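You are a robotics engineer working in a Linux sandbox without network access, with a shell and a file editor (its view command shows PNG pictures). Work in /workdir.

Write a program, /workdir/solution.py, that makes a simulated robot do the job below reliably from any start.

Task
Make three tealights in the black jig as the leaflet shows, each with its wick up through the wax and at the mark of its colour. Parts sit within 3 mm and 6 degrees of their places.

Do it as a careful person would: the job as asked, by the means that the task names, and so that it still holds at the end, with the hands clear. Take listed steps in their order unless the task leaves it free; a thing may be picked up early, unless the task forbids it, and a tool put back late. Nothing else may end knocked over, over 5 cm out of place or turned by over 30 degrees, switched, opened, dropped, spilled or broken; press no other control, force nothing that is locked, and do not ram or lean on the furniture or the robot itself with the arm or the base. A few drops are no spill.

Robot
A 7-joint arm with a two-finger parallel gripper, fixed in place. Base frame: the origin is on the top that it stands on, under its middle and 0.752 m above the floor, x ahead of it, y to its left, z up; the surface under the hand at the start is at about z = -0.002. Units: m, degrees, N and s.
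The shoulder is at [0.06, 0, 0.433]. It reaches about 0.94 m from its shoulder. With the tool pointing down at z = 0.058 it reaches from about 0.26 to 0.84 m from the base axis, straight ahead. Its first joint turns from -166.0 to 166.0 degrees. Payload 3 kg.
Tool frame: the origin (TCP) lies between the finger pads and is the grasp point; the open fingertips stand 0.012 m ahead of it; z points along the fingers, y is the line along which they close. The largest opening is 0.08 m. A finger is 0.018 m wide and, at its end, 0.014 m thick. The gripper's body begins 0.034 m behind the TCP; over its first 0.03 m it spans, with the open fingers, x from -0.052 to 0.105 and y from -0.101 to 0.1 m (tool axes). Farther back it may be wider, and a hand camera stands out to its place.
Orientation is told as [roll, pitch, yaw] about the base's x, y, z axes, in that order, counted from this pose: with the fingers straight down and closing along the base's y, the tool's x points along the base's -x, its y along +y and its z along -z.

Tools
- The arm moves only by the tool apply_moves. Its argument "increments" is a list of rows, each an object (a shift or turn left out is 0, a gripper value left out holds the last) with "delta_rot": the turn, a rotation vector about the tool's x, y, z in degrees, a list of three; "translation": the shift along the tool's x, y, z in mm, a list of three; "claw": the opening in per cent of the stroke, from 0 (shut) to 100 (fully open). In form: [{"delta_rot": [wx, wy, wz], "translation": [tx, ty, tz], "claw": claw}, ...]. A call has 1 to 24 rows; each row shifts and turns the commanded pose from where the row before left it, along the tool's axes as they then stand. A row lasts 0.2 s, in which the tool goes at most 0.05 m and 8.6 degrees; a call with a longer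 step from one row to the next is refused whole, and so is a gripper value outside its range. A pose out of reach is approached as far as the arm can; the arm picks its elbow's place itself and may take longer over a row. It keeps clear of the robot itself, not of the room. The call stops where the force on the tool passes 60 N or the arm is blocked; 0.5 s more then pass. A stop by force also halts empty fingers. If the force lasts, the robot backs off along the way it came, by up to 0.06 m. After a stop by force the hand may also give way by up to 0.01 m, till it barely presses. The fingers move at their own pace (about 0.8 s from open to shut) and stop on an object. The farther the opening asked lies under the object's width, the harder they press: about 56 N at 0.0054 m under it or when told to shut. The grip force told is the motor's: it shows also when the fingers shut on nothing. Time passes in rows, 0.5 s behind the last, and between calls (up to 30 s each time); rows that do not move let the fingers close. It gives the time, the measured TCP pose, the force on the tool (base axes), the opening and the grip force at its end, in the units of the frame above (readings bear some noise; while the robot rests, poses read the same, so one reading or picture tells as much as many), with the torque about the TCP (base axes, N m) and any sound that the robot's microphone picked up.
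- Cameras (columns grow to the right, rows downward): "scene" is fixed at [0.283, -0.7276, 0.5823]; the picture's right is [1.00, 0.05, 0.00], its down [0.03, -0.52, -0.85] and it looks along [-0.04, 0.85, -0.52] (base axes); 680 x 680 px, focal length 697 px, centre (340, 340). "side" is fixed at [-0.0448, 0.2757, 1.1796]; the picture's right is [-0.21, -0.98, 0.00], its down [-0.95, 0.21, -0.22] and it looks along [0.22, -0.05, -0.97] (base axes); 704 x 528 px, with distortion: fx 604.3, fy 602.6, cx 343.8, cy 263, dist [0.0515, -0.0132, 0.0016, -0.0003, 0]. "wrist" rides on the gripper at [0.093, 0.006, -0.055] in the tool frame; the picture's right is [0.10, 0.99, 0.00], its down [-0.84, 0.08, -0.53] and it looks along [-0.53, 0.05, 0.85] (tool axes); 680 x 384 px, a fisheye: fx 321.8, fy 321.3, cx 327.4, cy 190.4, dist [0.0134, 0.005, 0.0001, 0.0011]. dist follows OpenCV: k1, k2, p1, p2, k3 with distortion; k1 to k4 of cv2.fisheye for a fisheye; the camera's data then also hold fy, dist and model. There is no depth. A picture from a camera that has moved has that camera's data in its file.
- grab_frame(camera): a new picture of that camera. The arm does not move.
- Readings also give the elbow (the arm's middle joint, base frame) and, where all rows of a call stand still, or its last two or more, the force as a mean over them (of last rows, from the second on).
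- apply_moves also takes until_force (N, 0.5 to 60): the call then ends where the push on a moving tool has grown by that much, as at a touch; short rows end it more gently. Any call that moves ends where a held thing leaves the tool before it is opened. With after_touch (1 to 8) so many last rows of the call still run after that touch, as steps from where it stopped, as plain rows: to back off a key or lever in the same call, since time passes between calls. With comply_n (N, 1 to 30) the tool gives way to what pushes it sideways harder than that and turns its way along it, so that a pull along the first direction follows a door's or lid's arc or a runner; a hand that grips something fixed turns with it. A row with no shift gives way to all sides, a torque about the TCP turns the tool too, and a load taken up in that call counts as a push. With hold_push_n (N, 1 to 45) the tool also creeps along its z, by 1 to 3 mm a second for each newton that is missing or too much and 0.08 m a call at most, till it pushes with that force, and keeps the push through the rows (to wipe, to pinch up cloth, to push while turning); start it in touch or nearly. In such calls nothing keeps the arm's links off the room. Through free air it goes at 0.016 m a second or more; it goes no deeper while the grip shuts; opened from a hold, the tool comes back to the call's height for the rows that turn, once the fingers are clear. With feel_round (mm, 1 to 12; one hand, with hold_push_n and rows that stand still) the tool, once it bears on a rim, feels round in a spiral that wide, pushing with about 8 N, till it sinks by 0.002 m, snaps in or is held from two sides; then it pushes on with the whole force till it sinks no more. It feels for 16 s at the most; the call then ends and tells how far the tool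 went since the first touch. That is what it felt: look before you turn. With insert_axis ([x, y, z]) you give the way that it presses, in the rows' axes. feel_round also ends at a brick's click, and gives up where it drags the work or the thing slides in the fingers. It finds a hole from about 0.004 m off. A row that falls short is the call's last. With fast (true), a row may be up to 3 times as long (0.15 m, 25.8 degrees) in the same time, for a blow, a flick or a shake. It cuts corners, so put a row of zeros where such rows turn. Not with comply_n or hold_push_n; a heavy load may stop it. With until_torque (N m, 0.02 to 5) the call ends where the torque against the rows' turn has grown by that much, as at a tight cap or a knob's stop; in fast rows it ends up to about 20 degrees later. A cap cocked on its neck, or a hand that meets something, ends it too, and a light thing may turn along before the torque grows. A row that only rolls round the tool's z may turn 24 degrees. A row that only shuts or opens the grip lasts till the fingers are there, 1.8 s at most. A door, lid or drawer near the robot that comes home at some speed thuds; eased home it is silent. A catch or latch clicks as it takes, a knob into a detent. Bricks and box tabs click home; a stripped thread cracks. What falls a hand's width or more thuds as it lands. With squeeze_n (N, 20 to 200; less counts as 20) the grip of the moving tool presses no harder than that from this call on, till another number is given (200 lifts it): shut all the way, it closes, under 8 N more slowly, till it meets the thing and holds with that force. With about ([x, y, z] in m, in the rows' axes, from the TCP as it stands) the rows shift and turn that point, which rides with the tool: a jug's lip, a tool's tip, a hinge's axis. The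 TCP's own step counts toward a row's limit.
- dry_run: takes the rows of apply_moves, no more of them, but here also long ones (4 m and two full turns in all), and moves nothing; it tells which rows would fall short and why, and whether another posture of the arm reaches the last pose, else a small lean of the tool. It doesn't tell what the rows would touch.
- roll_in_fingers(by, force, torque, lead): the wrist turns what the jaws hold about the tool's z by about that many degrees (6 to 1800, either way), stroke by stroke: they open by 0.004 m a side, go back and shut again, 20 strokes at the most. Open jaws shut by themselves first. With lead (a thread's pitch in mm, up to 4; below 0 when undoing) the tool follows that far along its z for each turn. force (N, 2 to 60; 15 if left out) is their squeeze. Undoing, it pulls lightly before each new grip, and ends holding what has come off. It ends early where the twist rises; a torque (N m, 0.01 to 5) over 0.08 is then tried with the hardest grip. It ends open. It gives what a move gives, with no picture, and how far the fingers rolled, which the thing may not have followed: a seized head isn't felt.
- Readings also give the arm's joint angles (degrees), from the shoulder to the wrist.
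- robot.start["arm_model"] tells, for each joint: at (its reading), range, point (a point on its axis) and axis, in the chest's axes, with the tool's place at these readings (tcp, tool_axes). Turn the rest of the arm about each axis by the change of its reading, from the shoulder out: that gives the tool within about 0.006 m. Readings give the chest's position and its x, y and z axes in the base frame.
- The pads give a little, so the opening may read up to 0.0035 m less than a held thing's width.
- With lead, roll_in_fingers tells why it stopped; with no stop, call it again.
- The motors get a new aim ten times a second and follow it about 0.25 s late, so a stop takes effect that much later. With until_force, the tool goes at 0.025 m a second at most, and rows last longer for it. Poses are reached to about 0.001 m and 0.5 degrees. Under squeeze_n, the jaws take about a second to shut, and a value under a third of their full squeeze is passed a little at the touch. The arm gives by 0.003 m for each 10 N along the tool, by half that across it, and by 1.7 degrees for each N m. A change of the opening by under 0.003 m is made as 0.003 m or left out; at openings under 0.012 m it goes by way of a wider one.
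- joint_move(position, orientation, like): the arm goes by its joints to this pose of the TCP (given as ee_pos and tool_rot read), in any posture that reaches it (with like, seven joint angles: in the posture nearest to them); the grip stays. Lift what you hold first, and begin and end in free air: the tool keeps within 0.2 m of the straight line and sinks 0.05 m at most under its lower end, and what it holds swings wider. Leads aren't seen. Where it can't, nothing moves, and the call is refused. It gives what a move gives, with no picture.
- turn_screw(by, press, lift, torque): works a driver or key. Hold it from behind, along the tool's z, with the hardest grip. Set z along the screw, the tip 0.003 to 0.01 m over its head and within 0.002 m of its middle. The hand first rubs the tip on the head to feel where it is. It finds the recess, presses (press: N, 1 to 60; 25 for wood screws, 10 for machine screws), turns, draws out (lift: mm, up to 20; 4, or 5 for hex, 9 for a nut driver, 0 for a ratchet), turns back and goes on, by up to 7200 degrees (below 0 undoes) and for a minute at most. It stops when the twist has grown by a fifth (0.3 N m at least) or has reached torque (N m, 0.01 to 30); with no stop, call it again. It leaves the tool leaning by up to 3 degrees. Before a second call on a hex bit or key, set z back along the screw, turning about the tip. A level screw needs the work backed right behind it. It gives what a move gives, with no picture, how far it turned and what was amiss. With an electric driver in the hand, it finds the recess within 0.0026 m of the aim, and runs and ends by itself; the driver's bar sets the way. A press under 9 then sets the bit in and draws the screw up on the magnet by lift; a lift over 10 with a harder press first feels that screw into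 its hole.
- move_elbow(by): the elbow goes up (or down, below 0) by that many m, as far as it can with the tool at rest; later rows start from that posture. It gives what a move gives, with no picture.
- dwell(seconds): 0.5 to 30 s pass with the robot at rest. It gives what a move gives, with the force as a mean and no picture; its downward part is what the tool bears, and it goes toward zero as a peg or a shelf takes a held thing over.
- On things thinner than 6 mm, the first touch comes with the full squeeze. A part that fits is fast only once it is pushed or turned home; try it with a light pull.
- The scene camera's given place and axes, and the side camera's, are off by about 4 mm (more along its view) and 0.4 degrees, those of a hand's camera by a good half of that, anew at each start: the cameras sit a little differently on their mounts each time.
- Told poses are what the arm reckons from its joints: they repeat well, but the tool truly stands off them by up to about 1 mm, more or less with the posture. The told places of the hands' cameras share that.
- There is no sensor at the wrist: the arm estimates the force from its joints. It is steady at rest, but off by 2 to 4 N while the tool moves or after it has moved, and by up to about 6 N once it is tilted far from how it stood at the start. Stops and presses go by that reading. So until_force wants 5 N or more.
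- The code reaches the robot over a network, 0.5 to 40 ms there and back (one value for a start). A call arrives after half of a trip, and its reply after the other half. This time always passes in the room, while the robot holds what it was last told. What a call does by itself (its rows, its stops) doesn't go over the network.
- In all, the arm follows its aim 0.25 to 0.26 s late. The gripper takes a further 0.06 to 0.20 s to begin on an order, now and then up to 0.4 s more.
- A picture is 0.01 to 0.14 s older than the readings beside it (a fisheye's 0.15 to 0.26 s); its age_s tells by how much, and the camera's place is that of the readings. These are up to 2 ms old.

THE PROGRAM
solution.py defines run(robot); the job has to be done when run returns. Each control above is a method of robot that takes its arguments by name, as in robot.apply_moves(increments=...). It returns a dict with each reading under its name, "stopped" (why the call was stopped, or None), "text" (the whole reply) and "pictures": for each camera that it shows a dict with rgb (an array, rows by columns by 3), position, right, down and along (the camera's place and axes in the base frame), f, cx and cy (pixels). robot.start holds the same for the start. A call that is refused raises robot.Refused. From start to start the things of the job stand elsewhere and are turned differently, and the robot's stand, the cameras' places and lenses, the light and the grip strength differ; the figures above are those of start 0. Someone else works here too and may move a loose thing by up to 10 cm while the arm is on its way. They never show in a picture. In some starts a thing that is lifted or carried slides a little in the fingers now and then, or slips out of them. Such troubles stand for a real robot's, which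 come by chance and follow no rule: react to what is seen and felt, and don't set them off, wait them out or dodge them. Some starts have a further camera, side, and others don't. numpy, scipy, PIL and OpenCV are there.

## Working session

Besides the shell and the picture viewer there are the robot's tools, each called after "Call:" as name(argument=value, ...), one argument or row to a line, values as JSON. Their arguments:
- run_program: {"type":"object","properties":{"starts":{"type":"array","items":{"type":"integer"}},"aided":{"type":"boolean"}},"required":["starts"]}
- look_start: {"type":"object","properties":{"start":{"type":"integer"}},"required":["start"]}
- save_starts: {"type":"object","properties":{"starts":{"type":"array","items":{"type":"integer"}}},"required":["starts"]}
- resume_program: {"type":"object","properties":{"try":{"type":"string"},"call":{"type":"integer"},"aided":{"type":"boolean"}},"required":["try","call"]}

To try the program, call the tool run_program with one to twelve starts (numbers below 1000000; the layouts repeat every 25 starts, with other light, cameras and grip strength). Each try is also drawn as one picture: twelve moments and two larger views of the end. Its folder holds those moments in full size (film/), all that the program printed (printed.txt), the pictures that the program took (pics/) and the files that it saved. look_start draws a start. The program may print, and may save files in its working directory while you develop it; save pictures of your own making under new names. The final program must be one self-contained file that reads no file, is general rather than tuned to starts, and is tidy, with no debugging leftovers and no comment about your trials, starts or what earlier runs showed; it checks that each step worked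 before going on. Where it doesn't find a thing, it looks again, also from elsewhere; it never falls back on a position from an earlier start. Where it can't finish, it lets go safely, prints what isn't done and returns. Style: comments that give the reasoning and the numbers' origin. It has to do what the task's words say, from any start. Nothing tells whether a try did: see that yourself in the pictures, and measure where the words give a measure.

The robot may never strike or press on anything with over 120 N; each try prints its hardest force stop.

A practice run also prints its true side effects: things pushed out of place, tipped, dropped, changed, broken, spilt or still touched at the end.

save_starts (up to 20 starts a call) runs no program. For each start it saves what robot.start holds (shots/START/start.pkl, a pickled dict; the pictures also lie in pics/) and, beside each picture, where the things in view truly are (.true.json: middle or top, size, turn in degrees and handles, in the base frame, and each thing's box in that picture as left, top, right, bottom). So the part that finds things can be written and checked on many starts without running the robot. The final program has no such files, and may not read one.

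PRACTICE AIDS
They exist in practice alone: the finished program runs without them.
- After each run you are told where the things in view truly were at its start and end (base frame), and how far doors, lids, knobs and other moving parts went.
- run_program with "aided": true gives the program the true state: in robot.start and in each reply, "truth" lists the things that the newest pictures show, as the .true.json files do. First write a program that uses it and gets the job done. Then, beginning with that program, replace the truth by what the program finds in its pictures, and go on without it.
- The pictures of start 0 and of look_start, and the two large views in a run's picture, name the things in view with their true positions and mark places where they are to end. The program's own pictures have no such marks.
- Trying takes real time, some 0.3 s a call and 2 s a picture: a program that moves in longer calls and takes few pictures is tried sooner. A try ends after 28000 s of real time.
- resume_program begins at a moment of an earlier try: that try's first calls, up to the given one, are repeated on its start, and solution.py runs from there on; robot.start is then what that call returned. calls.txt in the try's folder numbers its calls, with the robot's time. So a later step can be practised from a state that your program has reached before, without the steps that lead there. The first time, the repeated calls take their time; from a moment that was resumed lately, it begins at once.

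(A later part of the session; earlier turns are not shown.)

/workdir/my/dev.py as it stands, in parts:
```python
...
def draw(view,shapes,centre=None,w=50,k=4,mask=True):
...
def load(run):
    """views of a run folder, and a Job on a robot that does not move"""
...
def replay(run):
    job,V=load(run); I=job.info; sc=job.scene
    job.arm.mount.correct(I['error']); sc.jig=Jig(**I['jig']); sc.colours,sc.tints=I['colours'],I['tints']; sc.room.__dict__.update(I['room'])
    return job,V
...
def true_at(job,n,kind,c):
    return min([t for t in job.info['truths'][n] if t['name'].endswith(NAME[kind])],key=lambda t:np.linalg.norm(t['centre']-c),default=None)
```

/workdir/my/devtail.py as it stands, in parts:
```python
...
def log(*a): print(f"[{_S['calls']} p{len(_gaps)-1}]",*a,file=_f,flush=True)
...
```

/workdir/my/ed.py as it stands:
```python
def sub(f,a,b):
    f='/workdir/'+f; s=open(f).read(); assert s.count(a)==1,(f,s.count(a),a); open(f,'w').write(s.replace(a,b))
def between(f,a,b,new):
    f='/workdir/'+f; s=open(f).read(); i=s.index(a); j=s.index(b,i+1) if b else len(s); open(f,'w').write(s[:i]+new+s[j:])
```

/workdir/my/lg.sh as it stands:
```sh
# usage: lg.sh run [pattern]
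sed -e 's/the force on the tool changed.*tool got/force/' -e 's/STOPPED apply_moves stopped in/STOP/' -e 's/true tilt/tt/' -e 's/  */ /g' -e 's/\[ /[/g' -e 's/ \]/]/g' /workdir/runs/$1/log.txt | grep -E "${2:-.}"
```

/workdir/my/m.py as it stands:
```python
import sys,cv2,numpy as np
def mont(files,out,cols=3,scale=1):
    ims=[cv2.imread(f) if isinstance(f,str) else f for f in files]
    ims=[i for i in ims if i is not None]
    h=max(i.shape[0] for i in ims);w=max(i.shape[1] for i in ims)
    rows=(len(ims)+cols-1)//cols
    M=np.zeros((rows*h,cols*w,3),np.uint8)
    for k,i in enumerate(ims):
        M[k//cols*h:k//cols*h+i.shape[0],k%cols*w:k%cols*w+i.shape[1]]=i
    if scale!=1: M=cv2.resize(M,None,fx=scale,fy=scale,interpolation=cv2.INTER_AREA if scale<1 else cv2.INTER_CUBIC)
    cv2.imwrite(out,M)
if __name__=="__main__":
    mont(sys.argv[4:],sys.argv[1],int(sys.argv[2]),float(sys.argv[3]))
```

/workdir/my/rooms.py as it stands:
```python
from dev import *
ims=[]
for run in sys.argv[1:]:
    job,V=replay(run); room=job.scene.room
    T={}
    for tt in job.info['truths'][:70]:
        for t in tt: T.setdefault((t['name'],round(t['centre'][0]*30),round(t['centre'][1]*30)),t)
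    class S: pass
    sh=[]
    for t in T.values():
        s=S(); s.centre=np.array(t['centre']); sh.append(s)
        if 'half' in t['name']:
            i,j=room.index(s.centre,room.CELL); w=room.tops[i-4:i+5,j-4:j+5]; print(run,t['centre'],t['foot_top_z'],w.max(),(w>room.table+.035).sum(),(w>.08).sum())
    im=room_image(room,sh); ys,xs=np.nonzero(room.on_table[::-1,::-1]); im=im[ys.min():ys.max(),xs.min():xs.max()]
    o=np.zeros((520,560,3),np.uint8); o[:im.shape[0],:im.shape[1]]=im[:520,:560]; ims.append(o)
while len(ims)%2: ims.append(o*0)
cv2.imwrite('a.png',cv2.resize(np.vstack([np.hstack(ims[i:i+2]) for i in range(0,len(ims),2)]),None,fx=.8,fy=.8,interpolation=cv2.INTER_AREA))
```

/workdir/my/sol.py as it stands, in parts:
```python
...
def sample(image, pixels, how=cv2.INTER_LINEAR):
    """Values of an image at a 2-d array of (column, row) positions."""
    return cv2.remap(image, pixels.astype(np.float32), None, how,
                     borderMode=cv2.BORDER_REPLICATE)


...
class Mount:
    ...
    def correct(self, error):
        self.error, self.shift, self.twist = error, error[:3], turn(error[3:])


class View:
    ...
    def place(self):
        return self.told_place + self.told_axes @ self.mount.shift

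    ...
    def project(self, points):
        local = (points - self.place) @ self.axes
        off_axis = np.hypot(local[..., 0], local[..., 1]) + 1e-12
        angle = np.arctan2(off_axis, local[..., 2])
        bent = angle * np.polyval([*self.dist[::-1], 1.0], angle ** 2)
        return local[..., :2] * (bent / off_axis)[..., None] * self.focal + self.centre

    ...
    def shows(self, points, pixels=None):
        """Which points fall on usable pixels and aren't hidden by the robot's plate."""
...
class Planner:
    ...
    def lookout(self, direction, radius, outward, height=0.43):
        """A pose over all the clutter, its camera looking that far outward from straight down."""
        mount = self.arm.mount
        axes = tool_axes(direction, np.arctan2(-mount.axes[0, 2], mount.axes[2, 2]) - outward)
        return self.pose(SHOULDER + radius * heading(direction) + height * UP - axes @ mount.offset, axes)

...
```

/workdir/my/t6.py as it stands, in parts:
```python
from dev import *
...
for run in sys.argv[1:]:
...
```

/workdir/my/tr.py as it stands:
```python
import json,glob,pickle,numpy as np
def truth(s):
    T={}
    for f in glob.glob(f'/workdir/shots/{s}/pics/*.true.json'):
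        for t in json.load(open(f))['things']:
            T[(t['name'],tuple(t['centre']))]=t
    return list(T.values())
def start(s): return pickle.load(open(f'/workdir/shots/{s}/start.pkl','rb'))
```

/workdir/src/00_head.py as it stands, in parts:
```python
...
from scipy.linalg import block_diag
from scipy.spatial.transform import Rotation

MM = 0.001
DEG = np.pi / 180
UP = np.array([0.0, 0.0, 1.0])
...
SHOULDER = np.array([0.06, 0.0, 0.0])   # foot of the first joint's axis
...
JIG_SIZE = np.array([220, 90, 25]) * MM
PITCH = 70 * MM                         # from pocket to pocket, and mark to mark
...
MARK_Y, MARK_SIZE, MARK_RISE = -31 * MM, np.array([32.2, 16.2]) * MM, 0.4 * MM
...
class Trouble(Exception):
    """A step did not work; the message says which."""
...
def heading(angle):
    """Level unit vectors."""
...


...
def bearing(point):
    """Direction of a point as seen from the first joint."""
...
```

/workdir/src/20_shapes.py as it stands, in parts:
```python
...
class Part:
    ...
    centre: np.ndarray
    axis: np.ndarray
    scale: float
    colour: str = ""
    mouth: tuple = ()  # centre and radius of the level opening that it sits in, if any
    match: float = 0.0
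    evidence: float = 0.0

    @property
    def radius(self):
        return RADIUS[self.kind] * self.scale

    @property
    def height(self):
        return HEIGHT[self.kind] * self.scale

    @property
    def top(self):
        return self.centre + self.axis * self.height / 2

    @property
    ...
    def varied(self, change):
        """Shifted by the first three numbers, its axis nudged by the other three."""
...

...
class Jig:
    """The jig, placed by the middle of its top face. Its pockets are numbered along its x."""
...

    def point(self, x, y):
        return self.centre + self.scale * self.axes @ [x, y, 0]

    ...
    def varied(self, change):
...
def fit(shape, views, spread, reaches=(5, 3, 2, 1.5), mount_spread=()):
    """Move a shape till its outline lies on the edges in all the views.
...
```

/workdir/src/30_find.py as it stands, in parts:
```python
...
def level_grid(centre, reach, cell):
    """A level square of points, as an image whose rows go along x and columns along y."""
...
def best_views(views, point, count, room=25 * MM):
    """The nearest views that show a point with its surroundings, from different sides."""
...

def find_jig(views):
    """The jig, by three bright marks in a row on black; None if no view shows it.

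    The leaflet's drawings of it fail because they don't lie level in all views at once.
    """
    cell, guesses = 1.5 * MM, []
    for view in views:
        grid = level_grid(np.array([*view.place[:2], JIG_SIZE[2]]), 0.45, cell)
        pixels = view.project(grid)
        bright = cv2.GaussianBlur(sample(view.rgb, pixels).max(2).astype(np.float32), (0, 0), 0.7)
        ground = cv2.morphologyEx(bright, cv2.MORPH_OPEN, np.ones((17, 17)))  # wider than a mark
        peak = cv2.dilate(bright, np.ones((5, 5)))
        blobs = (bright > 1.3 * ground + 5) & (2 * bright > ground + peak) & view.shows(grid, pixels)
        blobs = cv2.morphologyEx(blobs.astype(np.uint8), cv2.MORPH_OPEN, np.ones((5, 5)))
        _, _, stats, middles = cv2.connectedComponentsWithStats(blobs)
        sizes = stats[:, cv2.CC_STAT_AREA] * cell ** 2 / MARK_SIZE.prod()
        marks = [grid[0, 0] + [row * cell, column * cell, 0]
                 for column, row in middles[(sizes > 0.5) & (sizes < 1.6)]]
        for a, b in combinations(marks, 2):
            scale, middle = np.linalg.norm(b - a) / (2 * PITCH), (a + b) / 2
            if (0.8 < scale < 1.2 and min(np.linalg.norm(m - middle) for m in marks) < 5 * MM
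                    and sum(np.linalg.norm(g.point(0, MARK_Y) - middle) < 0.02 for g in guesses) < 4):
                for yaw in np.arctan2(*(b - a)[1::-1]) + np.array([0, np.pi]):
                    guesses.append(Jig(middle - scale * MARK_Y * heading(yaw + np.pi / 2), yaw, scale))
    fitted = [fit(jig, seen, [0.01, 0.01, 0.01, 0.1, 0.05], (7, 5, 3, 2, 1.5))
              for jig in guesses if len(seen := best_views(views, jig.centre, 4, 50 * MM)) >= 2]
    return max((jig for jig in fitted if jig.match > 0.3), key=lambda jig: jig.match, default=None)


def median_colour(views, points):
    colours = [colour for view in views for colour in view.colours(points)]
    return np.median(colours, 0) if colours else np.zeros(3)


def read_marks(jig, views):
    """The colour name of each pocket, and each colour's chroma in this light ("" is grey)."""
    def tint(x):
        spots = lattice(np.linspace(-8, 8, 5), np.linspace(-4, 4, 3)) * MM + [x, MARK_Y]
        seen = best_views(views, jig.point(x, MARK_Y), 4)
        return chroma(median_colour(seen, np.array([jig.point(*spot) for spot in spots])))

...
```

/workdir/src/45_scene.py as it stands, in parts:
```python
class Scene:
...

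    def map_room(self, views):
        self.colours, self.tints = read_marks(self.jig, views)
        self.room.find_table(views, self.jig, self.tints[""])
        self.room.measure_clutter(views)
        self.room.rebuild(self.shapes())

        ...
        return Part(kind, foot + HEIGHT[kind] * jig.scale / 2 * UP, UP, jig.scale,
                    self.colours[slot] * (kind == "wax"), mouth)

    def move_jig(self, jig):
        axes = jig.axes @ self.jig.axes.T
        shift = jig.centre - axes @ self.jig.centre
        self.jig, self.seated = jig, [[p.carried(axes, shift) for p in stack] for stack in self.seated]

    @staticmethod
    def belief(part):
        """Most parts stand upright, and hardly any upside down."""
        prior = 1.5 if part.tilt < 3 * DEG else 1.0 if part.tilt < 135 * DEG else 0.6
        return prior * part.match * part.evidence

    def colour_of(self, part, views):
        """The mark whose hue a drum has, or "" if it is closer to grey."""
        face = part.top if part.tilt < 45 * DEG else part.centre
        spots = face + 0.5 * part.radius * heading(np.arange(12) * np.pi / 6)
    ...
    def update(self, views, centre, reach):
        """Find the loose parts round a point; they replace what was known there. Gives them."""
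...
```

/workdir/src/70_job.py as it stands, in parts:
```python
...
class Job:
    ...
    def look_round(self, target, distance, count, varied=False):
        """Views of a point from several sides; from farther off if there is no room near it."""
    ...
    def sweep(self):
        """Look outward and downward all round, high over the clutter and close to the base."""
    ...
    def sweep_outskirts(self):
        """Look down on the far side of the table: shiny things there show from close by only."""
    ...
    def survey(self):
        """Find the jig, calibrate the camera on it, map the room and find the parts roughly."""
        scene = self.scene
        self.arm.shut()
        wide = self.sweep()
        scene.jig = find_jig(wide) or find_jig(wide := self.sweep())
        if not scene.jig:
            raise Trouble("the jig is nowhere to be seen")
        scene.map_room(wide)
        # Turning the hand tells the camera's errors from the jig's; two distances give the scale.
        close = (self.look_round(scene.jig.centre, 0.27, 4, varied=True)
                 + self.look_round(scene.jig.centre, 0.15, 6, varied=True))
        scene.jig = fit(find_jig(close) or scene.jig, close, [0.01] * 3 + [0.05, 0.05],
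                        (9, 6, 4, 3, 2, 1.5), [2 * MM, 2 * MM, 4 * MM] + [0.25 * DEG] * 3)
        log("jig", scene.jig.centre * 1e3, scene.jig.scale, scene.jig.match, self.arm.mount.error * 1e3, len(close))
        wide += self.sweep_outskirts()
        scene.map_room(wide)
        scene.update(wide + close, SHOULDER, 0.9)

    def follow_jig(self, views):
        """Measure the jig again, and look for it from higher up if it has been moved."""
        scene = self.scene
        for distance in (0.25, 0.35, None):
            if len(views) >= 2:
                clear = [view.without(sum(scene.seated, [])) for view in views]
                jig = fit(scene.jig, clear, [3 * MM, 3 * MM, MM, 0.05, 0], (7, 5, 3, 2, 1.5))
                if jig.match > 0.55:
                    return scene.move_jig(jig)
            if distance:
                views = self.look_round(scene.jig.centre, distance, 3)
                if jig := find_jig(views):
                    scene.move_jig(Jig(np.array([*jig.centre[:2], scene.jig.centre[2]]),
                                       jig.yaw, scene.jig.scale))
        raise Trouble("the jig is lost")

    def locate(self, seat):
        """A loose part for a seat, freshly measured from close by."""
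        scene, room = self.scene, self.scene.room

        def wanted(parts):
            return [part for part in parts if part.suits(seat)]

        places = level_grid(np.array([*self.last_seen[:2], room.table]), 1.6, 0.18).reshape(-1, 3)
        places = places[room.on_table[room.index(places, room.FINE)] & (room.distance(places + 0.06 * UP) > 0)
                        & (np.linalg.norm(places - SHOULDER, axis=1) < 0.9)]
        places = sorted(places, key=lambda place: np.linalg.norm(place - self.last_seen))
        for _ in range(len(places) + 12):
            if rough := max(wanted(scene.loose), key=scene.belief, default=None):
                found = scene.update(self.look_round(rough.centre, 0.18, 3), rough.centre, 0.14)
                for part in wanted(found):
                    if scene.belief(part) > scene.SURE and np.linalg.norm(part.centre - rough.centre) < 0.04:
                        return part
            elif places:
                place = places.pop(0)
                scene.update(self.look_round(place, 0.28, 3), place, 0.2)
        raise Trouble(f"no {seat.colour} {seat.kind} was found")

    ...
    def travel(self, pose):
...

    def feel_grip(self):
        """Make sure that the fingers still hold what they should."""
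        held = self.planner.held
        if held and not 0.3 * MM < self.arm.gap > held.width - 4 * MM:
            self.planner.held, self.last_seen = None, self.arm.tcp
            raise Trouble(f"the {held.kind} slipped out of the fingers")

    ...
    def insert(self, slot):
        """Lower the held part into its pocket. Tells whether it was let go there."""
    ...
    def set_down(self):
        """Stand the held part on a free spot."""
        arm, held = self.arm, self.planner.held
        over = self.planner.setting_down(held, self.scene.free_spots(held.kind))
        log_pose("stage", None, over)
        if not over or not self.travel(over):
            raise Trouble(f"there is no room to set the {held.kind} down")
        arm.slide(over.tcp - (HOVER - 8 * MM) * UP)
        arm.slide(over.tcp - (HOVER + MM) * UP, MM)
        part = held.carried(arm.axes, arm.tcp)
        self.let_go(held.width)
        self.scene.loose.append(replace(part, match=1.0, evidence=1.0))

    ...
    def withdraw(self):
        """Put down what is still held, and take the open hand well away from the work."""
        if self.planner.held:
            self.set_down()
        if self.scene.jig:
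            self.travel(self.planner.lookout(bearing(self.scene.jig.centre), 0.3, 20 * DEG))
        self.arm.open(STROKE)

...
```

```bash
cd /workdir && echo 6; sh my/lg.sh 012_start6 '\] jig|red wax|TROUBLE|REFUSED|==' | cut -c1-130 | head -22; echo 20;  sh my/lg.sh 012_start20 'grip|pre|TROUBLE|REFUSED|==|stage|STOP' | cut -c1-140 | head -24; echo 12; sh my/lg.sh 012_start12 'TROUBLE|REFUSED|==|stage|STOP|update.* 0.2 ' | cut -c1-100 | head -40; cd my; python3 t6.py 012_start6; python3 rooms.py 012_start6 012_start20
```

```text
6
[75 p32] jig [327.1 415.5 16.6] 0.9529873590263602 0.5796186298345289 [0. -1.5 1.6 -1.4 3.2 -2.] 10
[91 p39] == advance cup 0
[124 p50] == advance cup 1
[158 p61] == advance cup 2
[194 p72] == advance wick 0
[225 p80] == advance wick 0
[257 p91] == advance wick 1
[289 p102] == advance wick 2
[325 p113] == advance wax 0
[439 p158] TROUBLE no red wax was found
[439 p158] == advance wax 0
[558 p203] TROUBLE no red wax was found
[558 p203] == advance wax 0
[647 p236] b7 red wax [-76. 699.9 12.9] tilt 50.8 m0.37 ev19 ERR [-356. 398.9 -3.1] tt 0
[697 p251] TROUBLE no red wax was found
[697 p251] == advance wax 0
20
[84 p39] == advance cup 0
[100 p45] grip cup [212. 20.5 17.7] tilt 0.0 m0.63 ev67 ERR [-3. 1.5 5.7] tt 0
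[100 p45] grip pose [214.9 21.3 78.2] [15. 37.5 -0.] [13. 24. -2. 167. -5. 27. -0.] cost 0.73
[103 p46] pre cup [212.2 21.5 18.] tilt 0.0 m0.58 ev60 ERR [-2.8 2.5 6.] tt 0
[108 p47] stage pose [268.1 503.5 67.1] [60. 40. 0.] [65. 57. 2. 85. 3. 77. 5.] cost 0.36
[114 p47] STOP row 10: force [2.2, -1.3, 3.2]
[129 p53] == advance cup 0
[136 p56] grip cup [263.3 500.6 5.9] tilt 0.0 m0.54 ev50 ERR [-4.7 -2.4 3.9] tt 0
[136 p56] grip pose [263.3 500.6 63.3] [135. 0. 0.] [68. 41. 0. 123. -0. 16. -67.] cost 0.09
[139 p57] pre cup [263.7 500. 5.8] tilt 0.0 m0.04 ev-32 ERR [21.7 45. 3.8] tt 0
[139 p57] TROUBLE the cup has been moved
[139 p57] == advance cup 0
[154 p63] grip cup [237.8 455.8 8.7] tilt 0.0 m0.48 ev37 ERR [-4.2 0.8 6.7] tt 0
[154 p63] grip pose [237.8 455.8 66.2] [60. 0. 0.] [69. 37. 0. 134. -0. 10. 9.] cost 0.09
[157 p64] pre cup [234.6 451.1 8.3] tilt 0.0 m0.56 ev48 ERR [-7.4 -3.9 6.3] tt 0
[157 p64] TROUBLE the cup has been moved
[157 p64] == advance cup 0
[170 p70] grip cup [238.6 452.5 5.] tilt 0.0 m0.46 ev36 ERR [-3.4 -2.5 3.] tt 0
[170 p70] grip pose [238.6 452.5 62.5] [-15. 0. 0.] [68. 37. 0. 134. -0. 9. 83.] cost 0.09
[174 p71] pre cup [237.6 455.3 4.8] tilt 0.0 m0.09 ev-24 ERR [-4.4 0.3 2.8] tt 0
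[174 p71] TROUBLE the cup has been moved
[174 p71] == advance cup 0
[183 p74] grip cup [239.5 454.5 10.2] tilt 0.0 m0.54 ev48 ERR [-2.5 -0.5 8.2] tt 0
[183 p74] grip pose [239.5 454.5 67.7] [150. 0. 0.] [68. 36. 0. 134. -0. 10. -82.] cost 0.09
12
[84 p39] == advance cup 0
[108 p46] STOP row 8: force [1.6, -1.1, 0.9]
[119 p50] == advance cup 1
[130 p54] TROUBLE the cup has been moved
[130 p54] == advance cup 1
[171 p68] == advance cup 2
[233 p86] update [312.8 149.2 -2.1] 0.2 [84, 85, 86]
[283 p101] update [132.8 149.2 -2.1] 0.2 [99, 100, 101]
[296 p107] update [312.8 -30.8 -2.1] 0.2 [105, 106, 107]
[326 p119] update [312.8 329.2 -2.1] 0.2 [117, 118, 119]
[358 p130] == advance wick 0
[382 p137] STOP row 17: force [1.1, -1.0, 1.1]
[392 p141] == advance wick 1
[418 p148] STOP row 17: force [1.6, -1.3, -0.8]
[428 p152] == advance wick 2
[463 p163] == advance wax 0
[504 p174] == advance wax 1
[537 p185] == advance wax 2
012_start6 {'red': '0.04@91', 'yellow': '0.08@140', 'green': '0.28@154'} [-0.02 -0.03]
   {'ste': ['0.03@1', '0.03@14', '0.03@30', '0.05@30'], 'gre': ['0.28@156', '0.31@154', '0.31@154', '0.31@154'], 'red': ['0.98@22', '0.98@21', '0.99@21']}
012_start6 [0.03, 0.695, 0.044] [-0.005, 0.094] 0.1 29 22
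012_start20 [0.28, -0.135, 0.043] [-0.01, 0.095] 0.12 27 27
012_start20 [0.456, 0.639, 0.043] [-0.01, 0.095] 0.11 34 27
```

View /workdir/my/a.png

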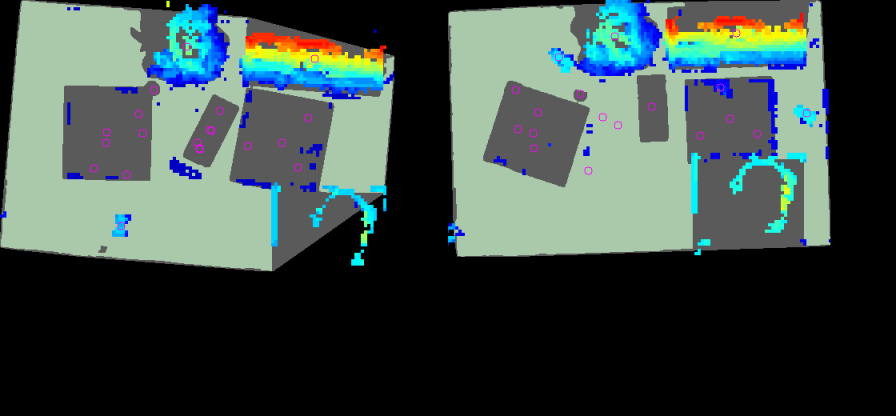

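```bash
cd /workdir && grep -h '\] jig' runs/01[012]_*/log.txt | cut -c1-120 | sed -e 's/  */ /g'; sh my/lg.sh 012_start20 | head -18 | cut -c1-120; sh my/lg.sh 012_start12 | awk '/^\[(17[1-9]|18[0-9]|19[0-9]|2[0-1][0-9]|32[0-9]|33[0-9]) /' | grep -E 'update|cup' | cut -c1-110 | head -30; cd my; python3 - <<'E'
from dev import *
job,V=replay('012_start20'); sc=job.scene
ims=[cv2.resize(draw(v,[sc.jig],None,0,1),(340,192),interpolation=cv2.INTER_AREA) for v in V[23:35]]
cv2.imwrite('a.png',np.vstack([np.hstack(ims[i:i+4]) for i in (0,4,8)]))
E
```

```text
[71 p32] jig [321.3 147.5 23.9] 1.0268869808661945 0.8286745044641098 [-0.7 0.7 -0.3 -2.6 -0.6 -2.7] 10
[76 p32] jig [257.6 126.7 19.2] 1.0519661760056733 0.8517975120489754 [-2. -3.6 -3. 3.1 -1.2 -0.8] 10
[70 p32] jig [394.1 358.3 20. ] 1.0443843647071878 0.8551470209351753 [ 2. -0.3 -0.6 -2.1 0.1 -0.1] 10
[71 p32] jig [492.6 162.6 21.2] 0.9596955990393212 0.8442127091914816 [ 0.4 2.6 1.4 -3.7 -0.8 0.3] 10
[69 p32] jig [331.5 312.9 22.5] 0.9752308013599243 0.8669976314772374 [-1.9 2.8 -1.7 -1.5 0.1 2.9] 10
[72 p32] jig [321.3 147.6 23.9] 1.025523347675097 0.8365398790248537 [-0.7 0.9 -0. -2.1 -0.2 -2.2] 10
[71 p32] jig [ 182.9 -220.7 20.7] 0.9746168943677237 0.8765934674449921 [-1.5 -2.5 0.2 -0.4 -2.1 -0.8] 10
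[72 p32] jig [199.7 464.7 20.6] 0.9456084872560864 0.832992437649537 [ 0.4 -0.9 2. -2.6 -1.2 1.6] 10
[70 p32] jig [263.2 207. 24.7] 1.06824345361824 0.8612137842121258 [ 0.5 -2.8 4. -2.6 0.3 4.9] 10
[70 p32] jig [321.4 147.4 23.6] 1.0268848515934026 0.8301448883899979 [-0.6 0.8 -0.1 -0.7 -0.8 -2.1] 10
[72 p32] jig [199.4 464.5 20.2] 0.943045932684283 0.8369152619177439 [ 0.7 -1.1 2.7 -1.9 -2. -0.1] 10
[69 p32] jig [292.9 343.8 21.3] 0.9129325073934494 0.3556104292106298 [ 4. 0. -6.3 2.3 -6.1 4.6] 10
[68 p32] jig [325.5 226.6 21.2] 0.9501676696926414 0.8658641640576552 [-1.1 0.9 0.9 -1.5 1. -1.6] 10
[75 p32] jig [327.1 415.5 16.6] 0.9529873590263602 0.5796186298345289 [ 0. -1.5 1.6 -1.4 3.2 -2. ] 10
[69 p32] jig [292.9 343.8 21.3] 0.9129325073934494 0.3556104292106298 [4. 0. -6.3 2.3 -6.1 4.6] 10
[84 p39] update [60. 0. 0.] 0.9 [30, 31, 32]
[84 p39] b119 yellow wax [167.1 711.2 19.8] tilt 0.0 m0.90 ev88 ERR [-3.9 -6.8 8.8] tt 0
[84 p39] b112 red wax [348.5 767.8 17.4] tilt 0.0 m0.86 ev87 ERR [-3.5 -6.2 6.4] tt 0
[84 p39] b58 wick [228.2 760.6 25.9] tilt 0.0 m0.81 ev48 ERR [-1.8 -6.4 5.9] tt 0
[84 p39] b48 cup [335.1 574.6 11.] tilt 0.0 m0.59 ev54 ERR [-4.9 1.6 9.] tt 0
[84 p39] b37 green wax [204.4 188.8 7.5] tilt 0.0 m0.54 ev46 ERR [-6.6 -8.2 -3.5] tt 0
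[84 p39] b25 cup [211.1 19.4 19.7] tilt 0.0 m0.46 ev36 ERR [-3.9 0.4 7.7] tt 0
[84 p39] b23 wick [97.3 548.2 14.1] tilt 0.0 m0.54 ev28 ERR [-3.7 0.2 5.1] tt 0
[84 p39] b23 wick [279.6 700.4 27.5] tilt 0.0 m0.58 ev26 ERR [-3.4 -5.6 7.5] tt 0
[84 p39] b16 cup [227.7 809.8 30.1] tilt 44.9 m0.51 ev32 ERR [-112.3 236.8 28.1] tt 0
[84 p39] b14 cup [166.1 862.2 28.5] tilt 46.6 m0.51 ev27 ERR [-173.9 289.2 26.5] tt 0
[84 p39] b13 cup [72.1 628.4 15.7] tilt 99.8 m0.48 ev27 ERR [-267.9 55.4 13.7] tt 0
[84 p39] b12 cup [300.8 -147.1 26.8] tilt 82.3 m0.47 ev25 ERR [85.8 -166.1 14.8] tt 0
[84 p39] b10 cup [362.4 126.6 9.4] tilt 0.0 m0.38 ev18 ERR [1.4 -8.4 -2.6] tt 0
[84 p39] b10 cup [443.6 -94.7 28.2] tilt 70.0 m0.47 ev21 ERR [82.6 -229.7 16.2] tt 0
[84 p39] == advance cup 0
[93 p42] update [335.1 574.6 11.] 0.14 [40, 41, 42]
[171 p68] check 1 off [-0.1 0.5 0.3] cup [313.5 149.3 25.7] tilt 0.1 m0.85 ev78 ERR [0.5 0.3 -0.3] tt 0
[171 p68] == advance cup 2
[181 p71] update [-153.7 623.7 21.5] 0.14 [69, 70, 71]
[192 p74] update [203.2 -225.7 18.7] 0.14 [72, 73, 74]
[207 p77] update [-131.8 417.6 31.4] 0.14 [75, 76, 77]
[214 p80] update [362.2 40.6 18.6] 0.14 [78, 79, 80]
[214 p80] b7 cup [516.9 -34.6 29.3] tilt 95.5 m0.38 ev18 ERR [212.9 -112.6 3.3] tt 0
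[326 p119] update [312.8 329.2 -2.1] 0.2 [117, 118, 119]
[326 p119] b75 cup [183.1 444.5 21.] tilt 0.0 m0.67 ev75 ERR [0.1 -0.5 -1.] tt 0
[332 p122] update [183.1 444.5 21.] 0.14 [120, 121, 122]
[332 p122] b104 cup [182.1 444.8 21.7] tilt 0.0 m0.75 ev93 ERR [-0.9 -0.2 -0.3] tt 0
[332 p122] grip cup [182.1 444.8 21.7] tilt 0.0 m0.75 ev93 ERR [-0.9 -0.2 -0.3] tt 0
[335 p123] pre cup [182.2 444.3 22.] tilt 0.0 m0.67 ev70 ERR [-0.8 -0.7 -0.] tt 0
```

View /workdir/my/a.png

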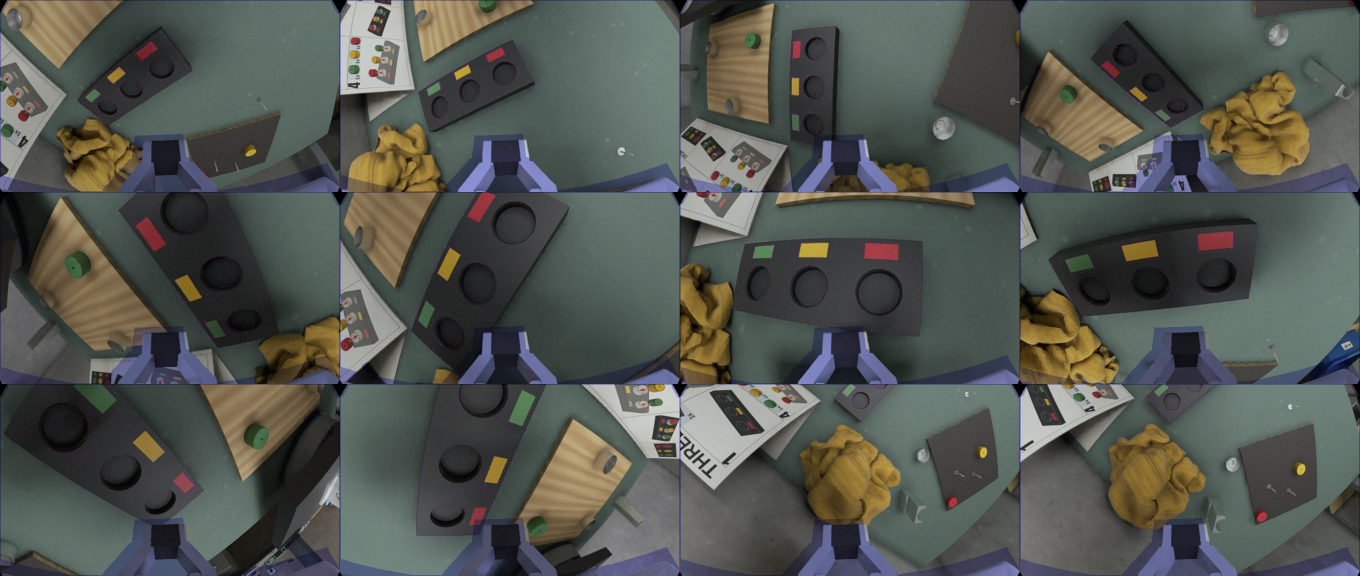

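```bash
cd /workdir && python3 - <<'E'
import sys; sys.path.insert(0,'my')
from ed import *
between('src/30_find.py','def find_jig','def median_colour','''def guess_jigs(view):
    """The jig, both ways round, wherever a view shows three bright marks in a row on black."""
    cell = 1.5 * MM
    grid = level_grid(np.array([*view.place[:2], JIG_SIZE[2]]), 0.45, cell)
    pixels = view.project(grid)
    bright = cv2.GaussianBlur(sample(view.rgb, pixels).max(2).astype(np.float32), (0, 0), 0.7)
    ground = cv2.morphologyEx(bright, cv2.MORPH_OPEN, np.ones((17, 17)))  # wider than a mark
    peak = cv2.dilate(bright, np.ones((5, 5)))
    blobs = (bright > 1.3 * ground + 5) & (2 * bright > ground + peak) & view.shows(grid, pixels)
    blobs = cv2.morphologyEx(blobs.astype(np.uint8), cv2.MORPH_OPEN, np.ones((5, 5)))
    _, _, stats, middles = cv2.connectedComponentsWithStats(blobs)
    sizes = stats[:, cv2.CC_STAT_AREA] * cell ** 2 / MARK_SIZE.prod()
    marks = [grid[0, 0] + [row * cell, column * cell, 0]
             for column, row in middles[(sizes > 0.5) & (sizes < 1.6)]]
    for a, b in combinations(marks, 2):
        scale, middle = np.linalg.norm(b - a) / (2 * PITCH), (a + b) / 2
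        if 0.8 < scale < 1.2 and min(np.linalg.norm(mark - middle) for mark in marks) < 5 * MM:
            for yaw in np.arctan2(*(b - a)[1::-1]) + np.array([0, np.pi]):
                yield Jig(middle - scale * MARK_Y * heading(yaw + np.pi / 2), yaw, scale)


def find_jig(views):
    """The jig, or None. The leaflet's drawings of it fail, as they don't lie level in all views."""
    guesses = []
    for view in views:
        for jig in guess_jigs(view):
            if sum(np.abs(other.marks - jig.marks).max() < 0.02 for other in guesses) < 2:
                guesses.append(jig)
    fitted = [fit(jig, seen, [0.01, 0.01, 0.01, 0.1, 0.05], (7, 5, 3, 2, 1.5))
              for jig in guesses if len(seen := best_views(views, jig.centre, 4, 50 * MM)) >= 2]
    return max((jig for jig in fitted if jig.match > 0.3), key=lambda jig: jig.match, default=None)


def calibrate(jig, views):
    """Fit the jig and the camera's correction together: to the marks' middles, then to all edges."""
    mount, sightings = views[0].mount, []
    spread = np.array([0.02, 0.02, 0.01, 0.1, 0.05] + [2.5 * MM, 2.5 * MM, 4 * MM] + [0.25 * DEG] * 3)
    for view in views:
        sightings += [(view, view.project(guess.marks)) for guess in guess_jigs(view)
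                      if np.abs(guess.marks - jig.marks).max() < 0.04]

    def misses(x):
        mount.correct((x * spread)[5:])
        marks = jig.varied(x * spread).marks
        return np.concatenate([x] + [(view.project(marks) - pixels).ravel() for view, pixels in sightings])

    change = least_squares(misses, np.zeros(len(spread)), loss="soft_l1").x * spread
    mount.correct(change[5:])
    return fit(jig.varied(change), views, spread[:5], (6, 4, 3, 2, 1.5), spread[5:])


''')
sub('src/00_head.py','from scipy.spatial','from scipy.optimize import least_squares\nfrom scipy.spatial')
sub('src/20_shapes.py','''    def point(self, x, y):''','''    @property
    def marks(self):
        return np.array([self.point(x, MARK_Y) for x in (-PITCH, 0, PITCH)])

    def point(self, x, y):''')
sub('src/30_find.py','jig.point(x, MARK_Y), 4)','jig.point(x, MARK_Y), 6)')
sub('src/45_scene.py','''    def map_room(self, views):
        self.colours, self.tints = read_marks(self.jig, views)
''','''    def note_jig(self, jig, views):
        self.jig, (self.colours, self.tints) = jig, read_marks(jig, views)

    def map_room(self, views):
''')
between('src/70_job.py','        wide = self.sweep()\n','    def follow_jig','''        for _ in range(4):  # anew if the jig wasn't seen, or was moved between the pictures
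            self.arm.mount.correct(np.zeros(6))
            if not (jig := find_jig(wide := self.sweep())):
                continue
            scene.note_jig(jig, wide)
            scene.map_room(wide)
            # Turning the hand tells the camera's errors from the jig's; two distances give the scale.
            close = (self.look_round(jig.centre, 0.27, 4, varied=True)
                     + self.look_round(jig.centre, 0.15, 6, varied=True))
            if len(close) >= 5 and (jig := calibrate(jig, close)).match > 0.72:
                break
            log("bad jig", jig.match)
            self.stand_clear()
        else:
            raise Trouble("the jig wasn't found")
        log("jig", jig.centre * 1e3, jig.scale, jig.match, self.arm.mount.error * 1e3, len(close))
        scene.note_jig(jig, close)
        wide += self.sweep_outskirts()
        scene.map_room(wide)
        scene.update(wide + close, SHOULDER, 0.9)

''')
sub('src/70_job.py','''            self.travel(self.planner.lookout(bearing(self.scene.jig.centre), 0.3, 20 * DEG))
''','''            self.stand_clear()
''')
sub('src/70_job.py','''    def feel_grip(self):''','''    def stand_clear(self):
        self.travel(self.planner.lookout(bearing(self.scene.jig.centre), 0.3, 20 * DEG))

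    def feel_grip(self):''')
sub('src/70_job.py','''                        return part
            elif places:''','''                        return part
                if scene.belief(rough) > scene.SURE:  # it has been moved or has rolled away
                    scene.update(self.look_round(rough.centre, 0.3, 4), rough.centre, 0.25)
            elif places:''')
sub('src/70_job.py','''            self.planner.held, self.last_seen = None, self.arm.tcp
            raise''','''            self.planner.held = None
            self.last_seen = np.array([*self.arm.tcp[:2], self.scene.room.table + 20 * MM])
            self.scene.expect(replace(held, centre=self.last_seen, axis=UP))
            raise''')
sub('src/70_job.py','self.scene.loose.append(replace(part, match=1.0, evidence=1.0))','self.scene.expect(part)')
sub('src/45_scene.py','''    @staticmethod
    def belief''','''    def expect(self, part):
        """Note a loose part that left the fingers, as the first one to look for."""
        self.loose.append(replace(part, match=1.0, evidence=1.0))

    @staticmethod
    def belief''')
E
sh build.sh; cd my; cat > t10.py <<'E'
from dev import *
np.set_printoptions(precision=1)
for run in sys.argv[1:]:
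    job,V=load(run); j=find_jig(V[:23]); m=j.match; j=calibrate(j,V[23:33]); t=true_at(job,30,'jig',j.centre)
    print(run,round(m,2),(j.centre-[*t['centre'][:2],t['foot_top_z'][1]])*1e3,round(j.scale*220-t['size'][0]*1e3,1),round(j.match,2),job.arm.mount.error*1e3,job.info['error']*1e3)
E
python3 t10.py 012_start20 012_start6 012_start0 012_start2 010_start14
```

```text
012_start20 0.84 [-0.3  0.5 -0.2] -1.2 0.86 [-1.3  0.8 -0.8 -2.   3.   0.8] [ 4.   0.  -6.3  2.3 -6.1  4.6]
012_start6 0.9 [-33.8  27.2  11.2] -27.7 0.21 [  0.2 -25.3  -0.6 -58.4 -22.7  80.4] [ 0.  -1.5  1.6 -1.4  3.2 -2. ]
012_start0 0.89 [-0.8 -0.  -0.4] -0.0 0.86 [ 0.5 -3.   4.2 -3.3  0.3  5.4] [ 0.5 -2.8  4.  -2.6  0.3  4.9]
012_start2 0.82 [ 0.4 -0.5 -0.8] -0.6 0.84 [ 0.8 -1.1  2.8 -2.  -2.4 -0.9] [ 0.7 -1.1  2.7 -1.9 -2.  -0.1]
010_start14 0.83 [-0.6  0.9 -0.6] -0.2 0.85 [-1.8 -3.7 -3.5  2.8 -1.7  2.9] [-2.  -3.6 -3.   3.1 -1.2 -0.8]
```

Call:
run_program(
  starts=[6,20,21,1,9,13],
  aided=true,
)

```text
start 6: the program ran to its end; ended at 668 s after 511 calls; force stops 0; side effects: none; picture: runs/013_start6/film.png
truly, at the start (base frame, m): wicking jig middle [0.291, 0.458, 0.007], turned -26.0 degrees; steel candle cup middle [0.211, 0.781, 0.018], turned 21.0 degrees; waxed wick middle [0.189, 0.677, 0.025], turned 41.0 degrees; red wax blank middle [0.28, 0.301, 0.016], turned -78.0 degrees; steel candle cup middle [0.32, 0.627, 0.018], turned 132.0 degrees; waxed wick middle [0.29, 0.742, 0.025], turned 131.0 degrees; yellow wax blank middle [0.367, 0.111, 0.016], turned -95.0 degrees; steel candle cup middle [0.456, 0.593, 0.014], turned 157.0 degrees; waxed wick middle [0.381, 0.639, 0.025], turned 16.0 degrees; green wax blank middle [0.213, 0.143,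 0.016], turned 47.0 degrees; wax blank board middle [0.291, 0.193, 0.001], turned -101.0 degrees; tealight leaflet middle [0.552, 0.09, 0.128], turned -95.0 degrees; yellow t-shirt middle [0.589, 0.49, 0.041], its own corners (two of the hem, then the upper outer ends) [[0.496, 0.54, -0.003], [0.525, 0.519, -0.003], [0.489, 0.459, 0.026], [0.492, 0.472, -0.001]], the middle of its top edge [0.646, 0.463, 0.074], 12% lying open
truly, at the end (base frame, m): wicking jig middle [0.291, 0.458, 0.007], turned -26.0 degrees; steel candle cup middle [0.294, 0.465, 0.021], turned -174.0 degrees; waxed wick middle [0.293, 0.465, 0.03], turned 73.0 degrees; red wax blank middle [0.236, 0.495, 0.022], turned -63.0 degrees; steel candle cup middle [0.235, 0.495, 0.021], turned -93.0 degrees; waxed wick middle [0.236, 0.495, 0.03], turned 25.0 degrees; yellow wax blank middle [0.294, 0.465, 0.022], turned -50.0 degrees; steel candle cup middle [0.354, 0.436, 0.021], turned 65.0 degrees; waxed wick middle [0.354, 0.436, 0.03], turned -166.0 degrees; green wax blank middle [0.355, 0.436, 0.022], turned 61.0 degrees; wax blank board middle [0.291, 0.193, 0.001], turned -101.0 degrees
All three tealights are made.

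start 20: the program ran to its end; ended at 586 s after 450 calls; force stops 0; side effects: none; picture: runs/013_start20/film.png
truly, at the start (base frame, m): wicking jig middle [0.299, 0.349, 0.002], turned 3.0 degrees; steel candle cup middle [0.215, 0.019, 0.012], turned 99.0 degrees; waxed wick middle [0.101, 0.548, 0.009], turned -40.0 degrees; red wax blank middle [0.352, 0.774, 0.011], turned 98.0 degrees; steel candle cup middle [0.34, 0.573, 0.002], turned -167.0 degrees; waxed wick middle [0.23, 0.767, 0.02], turned 125.0 degrees; yellow wax blank middle [0.171, 0.718, 0.011], turned 56.0 degrees; steel candle cup middle [0.361, 0.135, 0.012], turned -160.0 degrees; waxed wick middle [0.283, 0.706, 0.02], turned -69.0 degrees; green wax blank middle [0.211, 0.197, 0.011], turned 69.0 degrees
truly, at the end (base frame, m): wicking jig middle [0.299, 0.349, 0.002], turned 2.0 degrees; steel candle cup middle [0.364, 0.359, 0.016], turned -34.0 degrees; waxed wick middle [0.364, 0.359, 0.025], turned 151.0 degrees; red wax blank middle [0.233, 0.353, 0.017], turned -52.0 degrees; steel candle cup middle [0.233, 0.353, 0.016], turned -54.0 degrees; waxed wick middle [0.233, 0.354, 0.025], turned 3.0 degrees; yellow wax blank middle [0.298, 0.356, 0.017], turned -47.0 degrees; steel candle cup middle [0.298, 0.356, 0.016], turned -98.0 degrees; waxed wick middle [0.298, 0.356, 0.025], turned -157.0 degrees; green wax blank middle [0.365, 0.359, 0.017], turned -127.0 degrees; wax blank board middle [0.262, 0.106, -0.004], turned -88.0 degrees; tealight leaflet middle [0.531, 0.084, 0.123], turned -88.0 degrees; yellow t-shirt middle [0.519, 0.465, 0.036], its own corners (two of the hem, then the upper outer ends) [[0.42, 0.503, -0.008], [0.452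, 0.486, -0.008], [0.423, 0.422, 0.021], [0.424, 0.435, -0.006]], the middle of its top edge [0.578, 0.445, 0.069], 12% lying open
All three tealights are made.

start 21: the program ran to its end; ended at 370 s after 290 calls; force stops 0; side effects: none; picture: runs/013_start21/film.png
truly, at the start (base frame, m): wicking jig middle [0.394, 0.358, 0.008], turned -28.0 degrees; steel candle cup middle [0.287, 0.549, 0.017], turned 92.0 degrees; waxed wick middle [0.221, 0.67, -0.001], turned 85.0 degrees; red wax blank middle [0.337, 0.227, 0.016], turned 56.0 degrees; steel candle cup middle [0.288, 0.247, 0.017], turned 20.0 degrees; waxed wick middle [0.365, 0.633, 0.026], turned 56.0 degrees; yellow wax blank middle [0.406, 0.727, 0.016], turned 32.0 degrees; steel candle cup middle [0.46, 0.719, 0.017], turned 155.0 degrees; waxed wick middle [0.446, 0.548, 0.026], turned 161.0 degrees; green wax blank middle [0.403, 0.174, 0.016], turned -141.0 degrees; mould half middle [0.142, 0.46, 0.048], turned 99.0 degrees; wax blank board middle [0.317, 0.122, 0.0], turned -101.0 degrees
truly, at the end (base frame, m): wicking jig middle [0.394, 0.358, 0.008], turned -28.0 degrees; steel candle cup middle [0.334, 0.4, 0.023], turned 61.0 degrees; waxed wick middle [0.221, 0.67, -0.001], turned 85.0 degrees; red wax blank middle [0.337, 0.227, 0.016], turned 56.0 degrees; steel candle cup middle [0.398, 0.365, 0.023], turned -25.0 degrees; waxed wick middle [0.399, 0.366, 0.033], turned 145.0 degrees; yellow wax blank middle [0.406, 0.727, 0.016], turned 32.0 degrees; steel candle cup middle [0.463, 0.332, 0.023], turned 140.0 degrees; waxed wick middle [0.334, 0.4, 0.032], turned 161.0 degrees; green wax blank middle [0.403, 0.174, 0.016], turned -141.0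 degrees; mould half middle [0.17, 0.814, 0.048], turned -71.0 degrees; cup and wick board middle [0.398, 0.646, 0.0], turned -103.0 degrees; mould half middle [0.142, 0.46, 0.048], turned 99.0 degrees
Pocket 3: there is no room to grip the wick.
Pocket 3: there is no room to grip the wick.
Pocket 3: there is no room to grip the wick.
Pocket 3: there is no room to grip the wick.
Pocket 3: there is no room to grip the wick.
CRASH nce(slot)
    ~~~~~~~~~~~~^^^^^^
  File "solution.py", line 1770, in _a
    if _tries[k]>5: raise RuntimeError('dev abort')
                    ^^^^^^^^^^^^^^^^^^^^^^^^^^^^^^^
RuntimeError: dev abort

start 1: the program ran to its end; ended at 521 s after 411 calls; force stops 0; side effects: none; picture: runs/013_start1/film.png
truly, at the start (base frame, m): wicking jig middle [0.43, 0.297, 0.012], turned -30.0 degrees; steel candle cup middle [0.541, 0.449, 0.023], turned -154.0 degrees; waxed wick middle [0.506, 0.487, 0.02], turned -46.0 degrees; red wax blank middle [0.774, 0.361, 0.021], turned 104.0 degrees; steel candle cup middle [0.687, 0.558, 0.023], turned 7.0 degrees; waxed wick middle [0.687, 0.383, 0.031], turned 76.0 degrees; yellow wax blank middle [0.294, 0.065, 0.021], turned -1.0 degrees; steel candle cup middle [0.349, 0.127, 0.023], turned 86.0 degrees; waxed wick middle [0.658, 0.317, 0.031], turned -24.0 degrees; green wax blank middle [0.252, -0.061, 0.021], turned -91.0 degrees; mould half middle [0.193, 0.412, 0.05], turned 105.0 degrees; cup and wick board middle [0.686, 0.458, 0.005], turned -133.0 degrees; wax blank board middle [0.326, 0.022, 0.005], turned -129.0 degrees
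truly, at the end (base frame, m): wicking jig middle [0.43, 0.297, 0.012], turned -30.0 degrees; steel candle cup middle [0.374, 0.339, 0.027], turned -48.0 degrees; waxed wick middle [0.493, 0.269, 0.036], turned -45.0 degrees; red wax blank middle [0.373, 0.338, 0.027], turned 0.0 degrees; steel candle cup middle [0.493, 0.269, 0.027], turned 172.0 degrees; waxed wick middle [0.373, 0.339, 0.036], turned 47.0 degrees; yellow wax blank middle [0.433, 0.304, 0.027], turned 30.0 degrees; steel candle cup middle [0.434, 0.304, 0.027], turned 101.0 degrees; waxed wick middle [0.433, 0.304, 0.036], turned -23.0 degrees; green wax blank middle [0.493, 0.269, 0.027], turned -45.0 degrees; mould half middle [0.193, 0.412, 0.05], turned 105.0 degrees; wax blank board middle [0.326, 0.022, 0.005], turned -129.0 degrees
All three tealights are made.

start 9: the program ran to its end; ended at 563 s after 423 calls; force stops 0; side effects: none; picture: runs/013_start9/film.png
truly, at the start (base frame, m): wicking jig middle [0.44, 0.138, 0.009], turned 62.0 degrees; steel candle cup middle [0.609, 0.27, 0.019], turned 45.0 degrees; waxed wick middle [0.583, 0.34, 0.017], turned 112.0 degrees; red wax blank middle [0.201, -0.193, 0.017], turned -5.0 degrees; steel candle cup middle [0.312, 0.022, 0.019], turned 93.0 degrees; waxed wick middle [0.686, 0.24, 0.027], turned 138.0 degrees; yellow wax blank middle [0.81, 0.266, 0.017], turned 178.0 degrees; steel candle cup middle [0.357, -0.063, 0.019], turned 86.0 degrees; waxed wick middle [0.738, 0.076, 0.027], turned -76.0 degrees; green wax blank middle [0.612, 0.178, 0.017], turned 0.0 degrees; tealight leaflet middle [0.43, -0.355, 0.128], turned -137.0 degrees; wax blank board middle [0.29, -0.119, 0.001], turned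 -143.0 degrees; yellow t-shirt middle [0.728, -0.106, 0.041], its own corners (two of the hem, then the upper outer ends) [[0.696, -0.005, -0.003], [0.703, -0.04, -0.003], [0.634, -0.059, 0.026], [0.646, -0.051, -0.001]], the middle of its top edge [0.749, -0.165, 0.074], 12% lying open
truly, at the end (base frame, m): wicking jig middle [0.44, 0.138, 0.009], turned 62.0 degrees; steel candle cup middle [0.467, 0.206, 0.024], turned -164.0 degrees; waxed wick middle [0.468, 0.205, 0.034], turned -97.0 degrees; red wax blank middle [0.398, 0.077, 0.025], turned 70.0 degrees; steel candle cup middle [0.433, 0.142, 0.024], turned -101.0 degrees; waxed wick middle [0.398, 0.077, 0.034], turned 48.0 degrees; yellow wax blank middle [0.433, 0.142, 0.025], turned 133.0 degrees; steel candle cup middle [0.398, 0.077, 0.024], turned -47.0 degrees; waxed wick middle [0.433, 0.141, 0.034], turned 14.0 degrees; green wax blank middle [0.468, 0.206, 0.025], turned 45.0 degrees; mould half middle [0.274, 0.341, 0.044], turned 24.0 degrees; wax blank board middle [0.29, -0.119, 0.001], turned -143.0 degrees
All three tealights are made.

start 13: the program ran to its end; ended at 614 s after 456 calls; force stops 0; side effects: none; picture: runs/013_start13/film.png
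truly, at the start (base frame, m): wicking jig middle [0.467, 0.112, 0.005], turned 90.0 degrees; steel candle cup middle [0.632, 0.384, 0.004], turned -64.0 degrees; waxed wick middle [0.565, 0.303, 0.012], turned 178.0 degrees; red wax blank middle [0.764, 0.121, 0.013], turned -8.0 degrees; steel candle cup middle [0.257, -0.056, 0.015], turned 19.0 degrees; waxed wick middle [0.769, 0.251, 0.023], turned -59.0 degrees; yellow wax blank middle [0.353, -0.22, 0.013], turned 176.0 degrees; steel candle cup middle [0.787, 0.351, 0.015], turned 21.0 degrees; waxed wick middle [0.697, 0.174, 0.023], turned 55.0 degrees; green wax blank middle [0.352, -0.064, 0.013], turned -107.0 degrees
truly, at the end (base frame, m): wicking jig middle [0.467, 0.112, 0.005], turned 90.0 degrees; steel candle cup middle [0.458, 0.184, 0.02], turned 87.0 degrees; waxed wick middle [0.458, 0.184, 0.029], turned -30.0 degrees; red wax blank middle [0.458, 0.039, 0.021], turned -8.0 degrees; steel candle cup middle [0.458, 0.039, 0.02], turned -87.0 degrees; waxed wick middle [0.457, 0.039, 0.029], turned 15.0 degrees; yellow wax blank middle [0.458, 0.111, 0.021], turned 42.0 degrees; steel candle cup middle [0.459, 0.112, 0.02], turned -174.0 degrees; waxed wick middle [0.458, 0.111, 0.029], turned -125.0 degrees; green wax blank middle [0.458, 0.184, 0.021], turned 60.0 degrees; mould half middle [0.65, 0.05, 0.044], turned -18.0 degrees; wax blank board middle [0.307, -0.102, -0.003], turned -133.0 degrees
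Pocket 3: the fingers missed the wax.
All three tealights are made.
```

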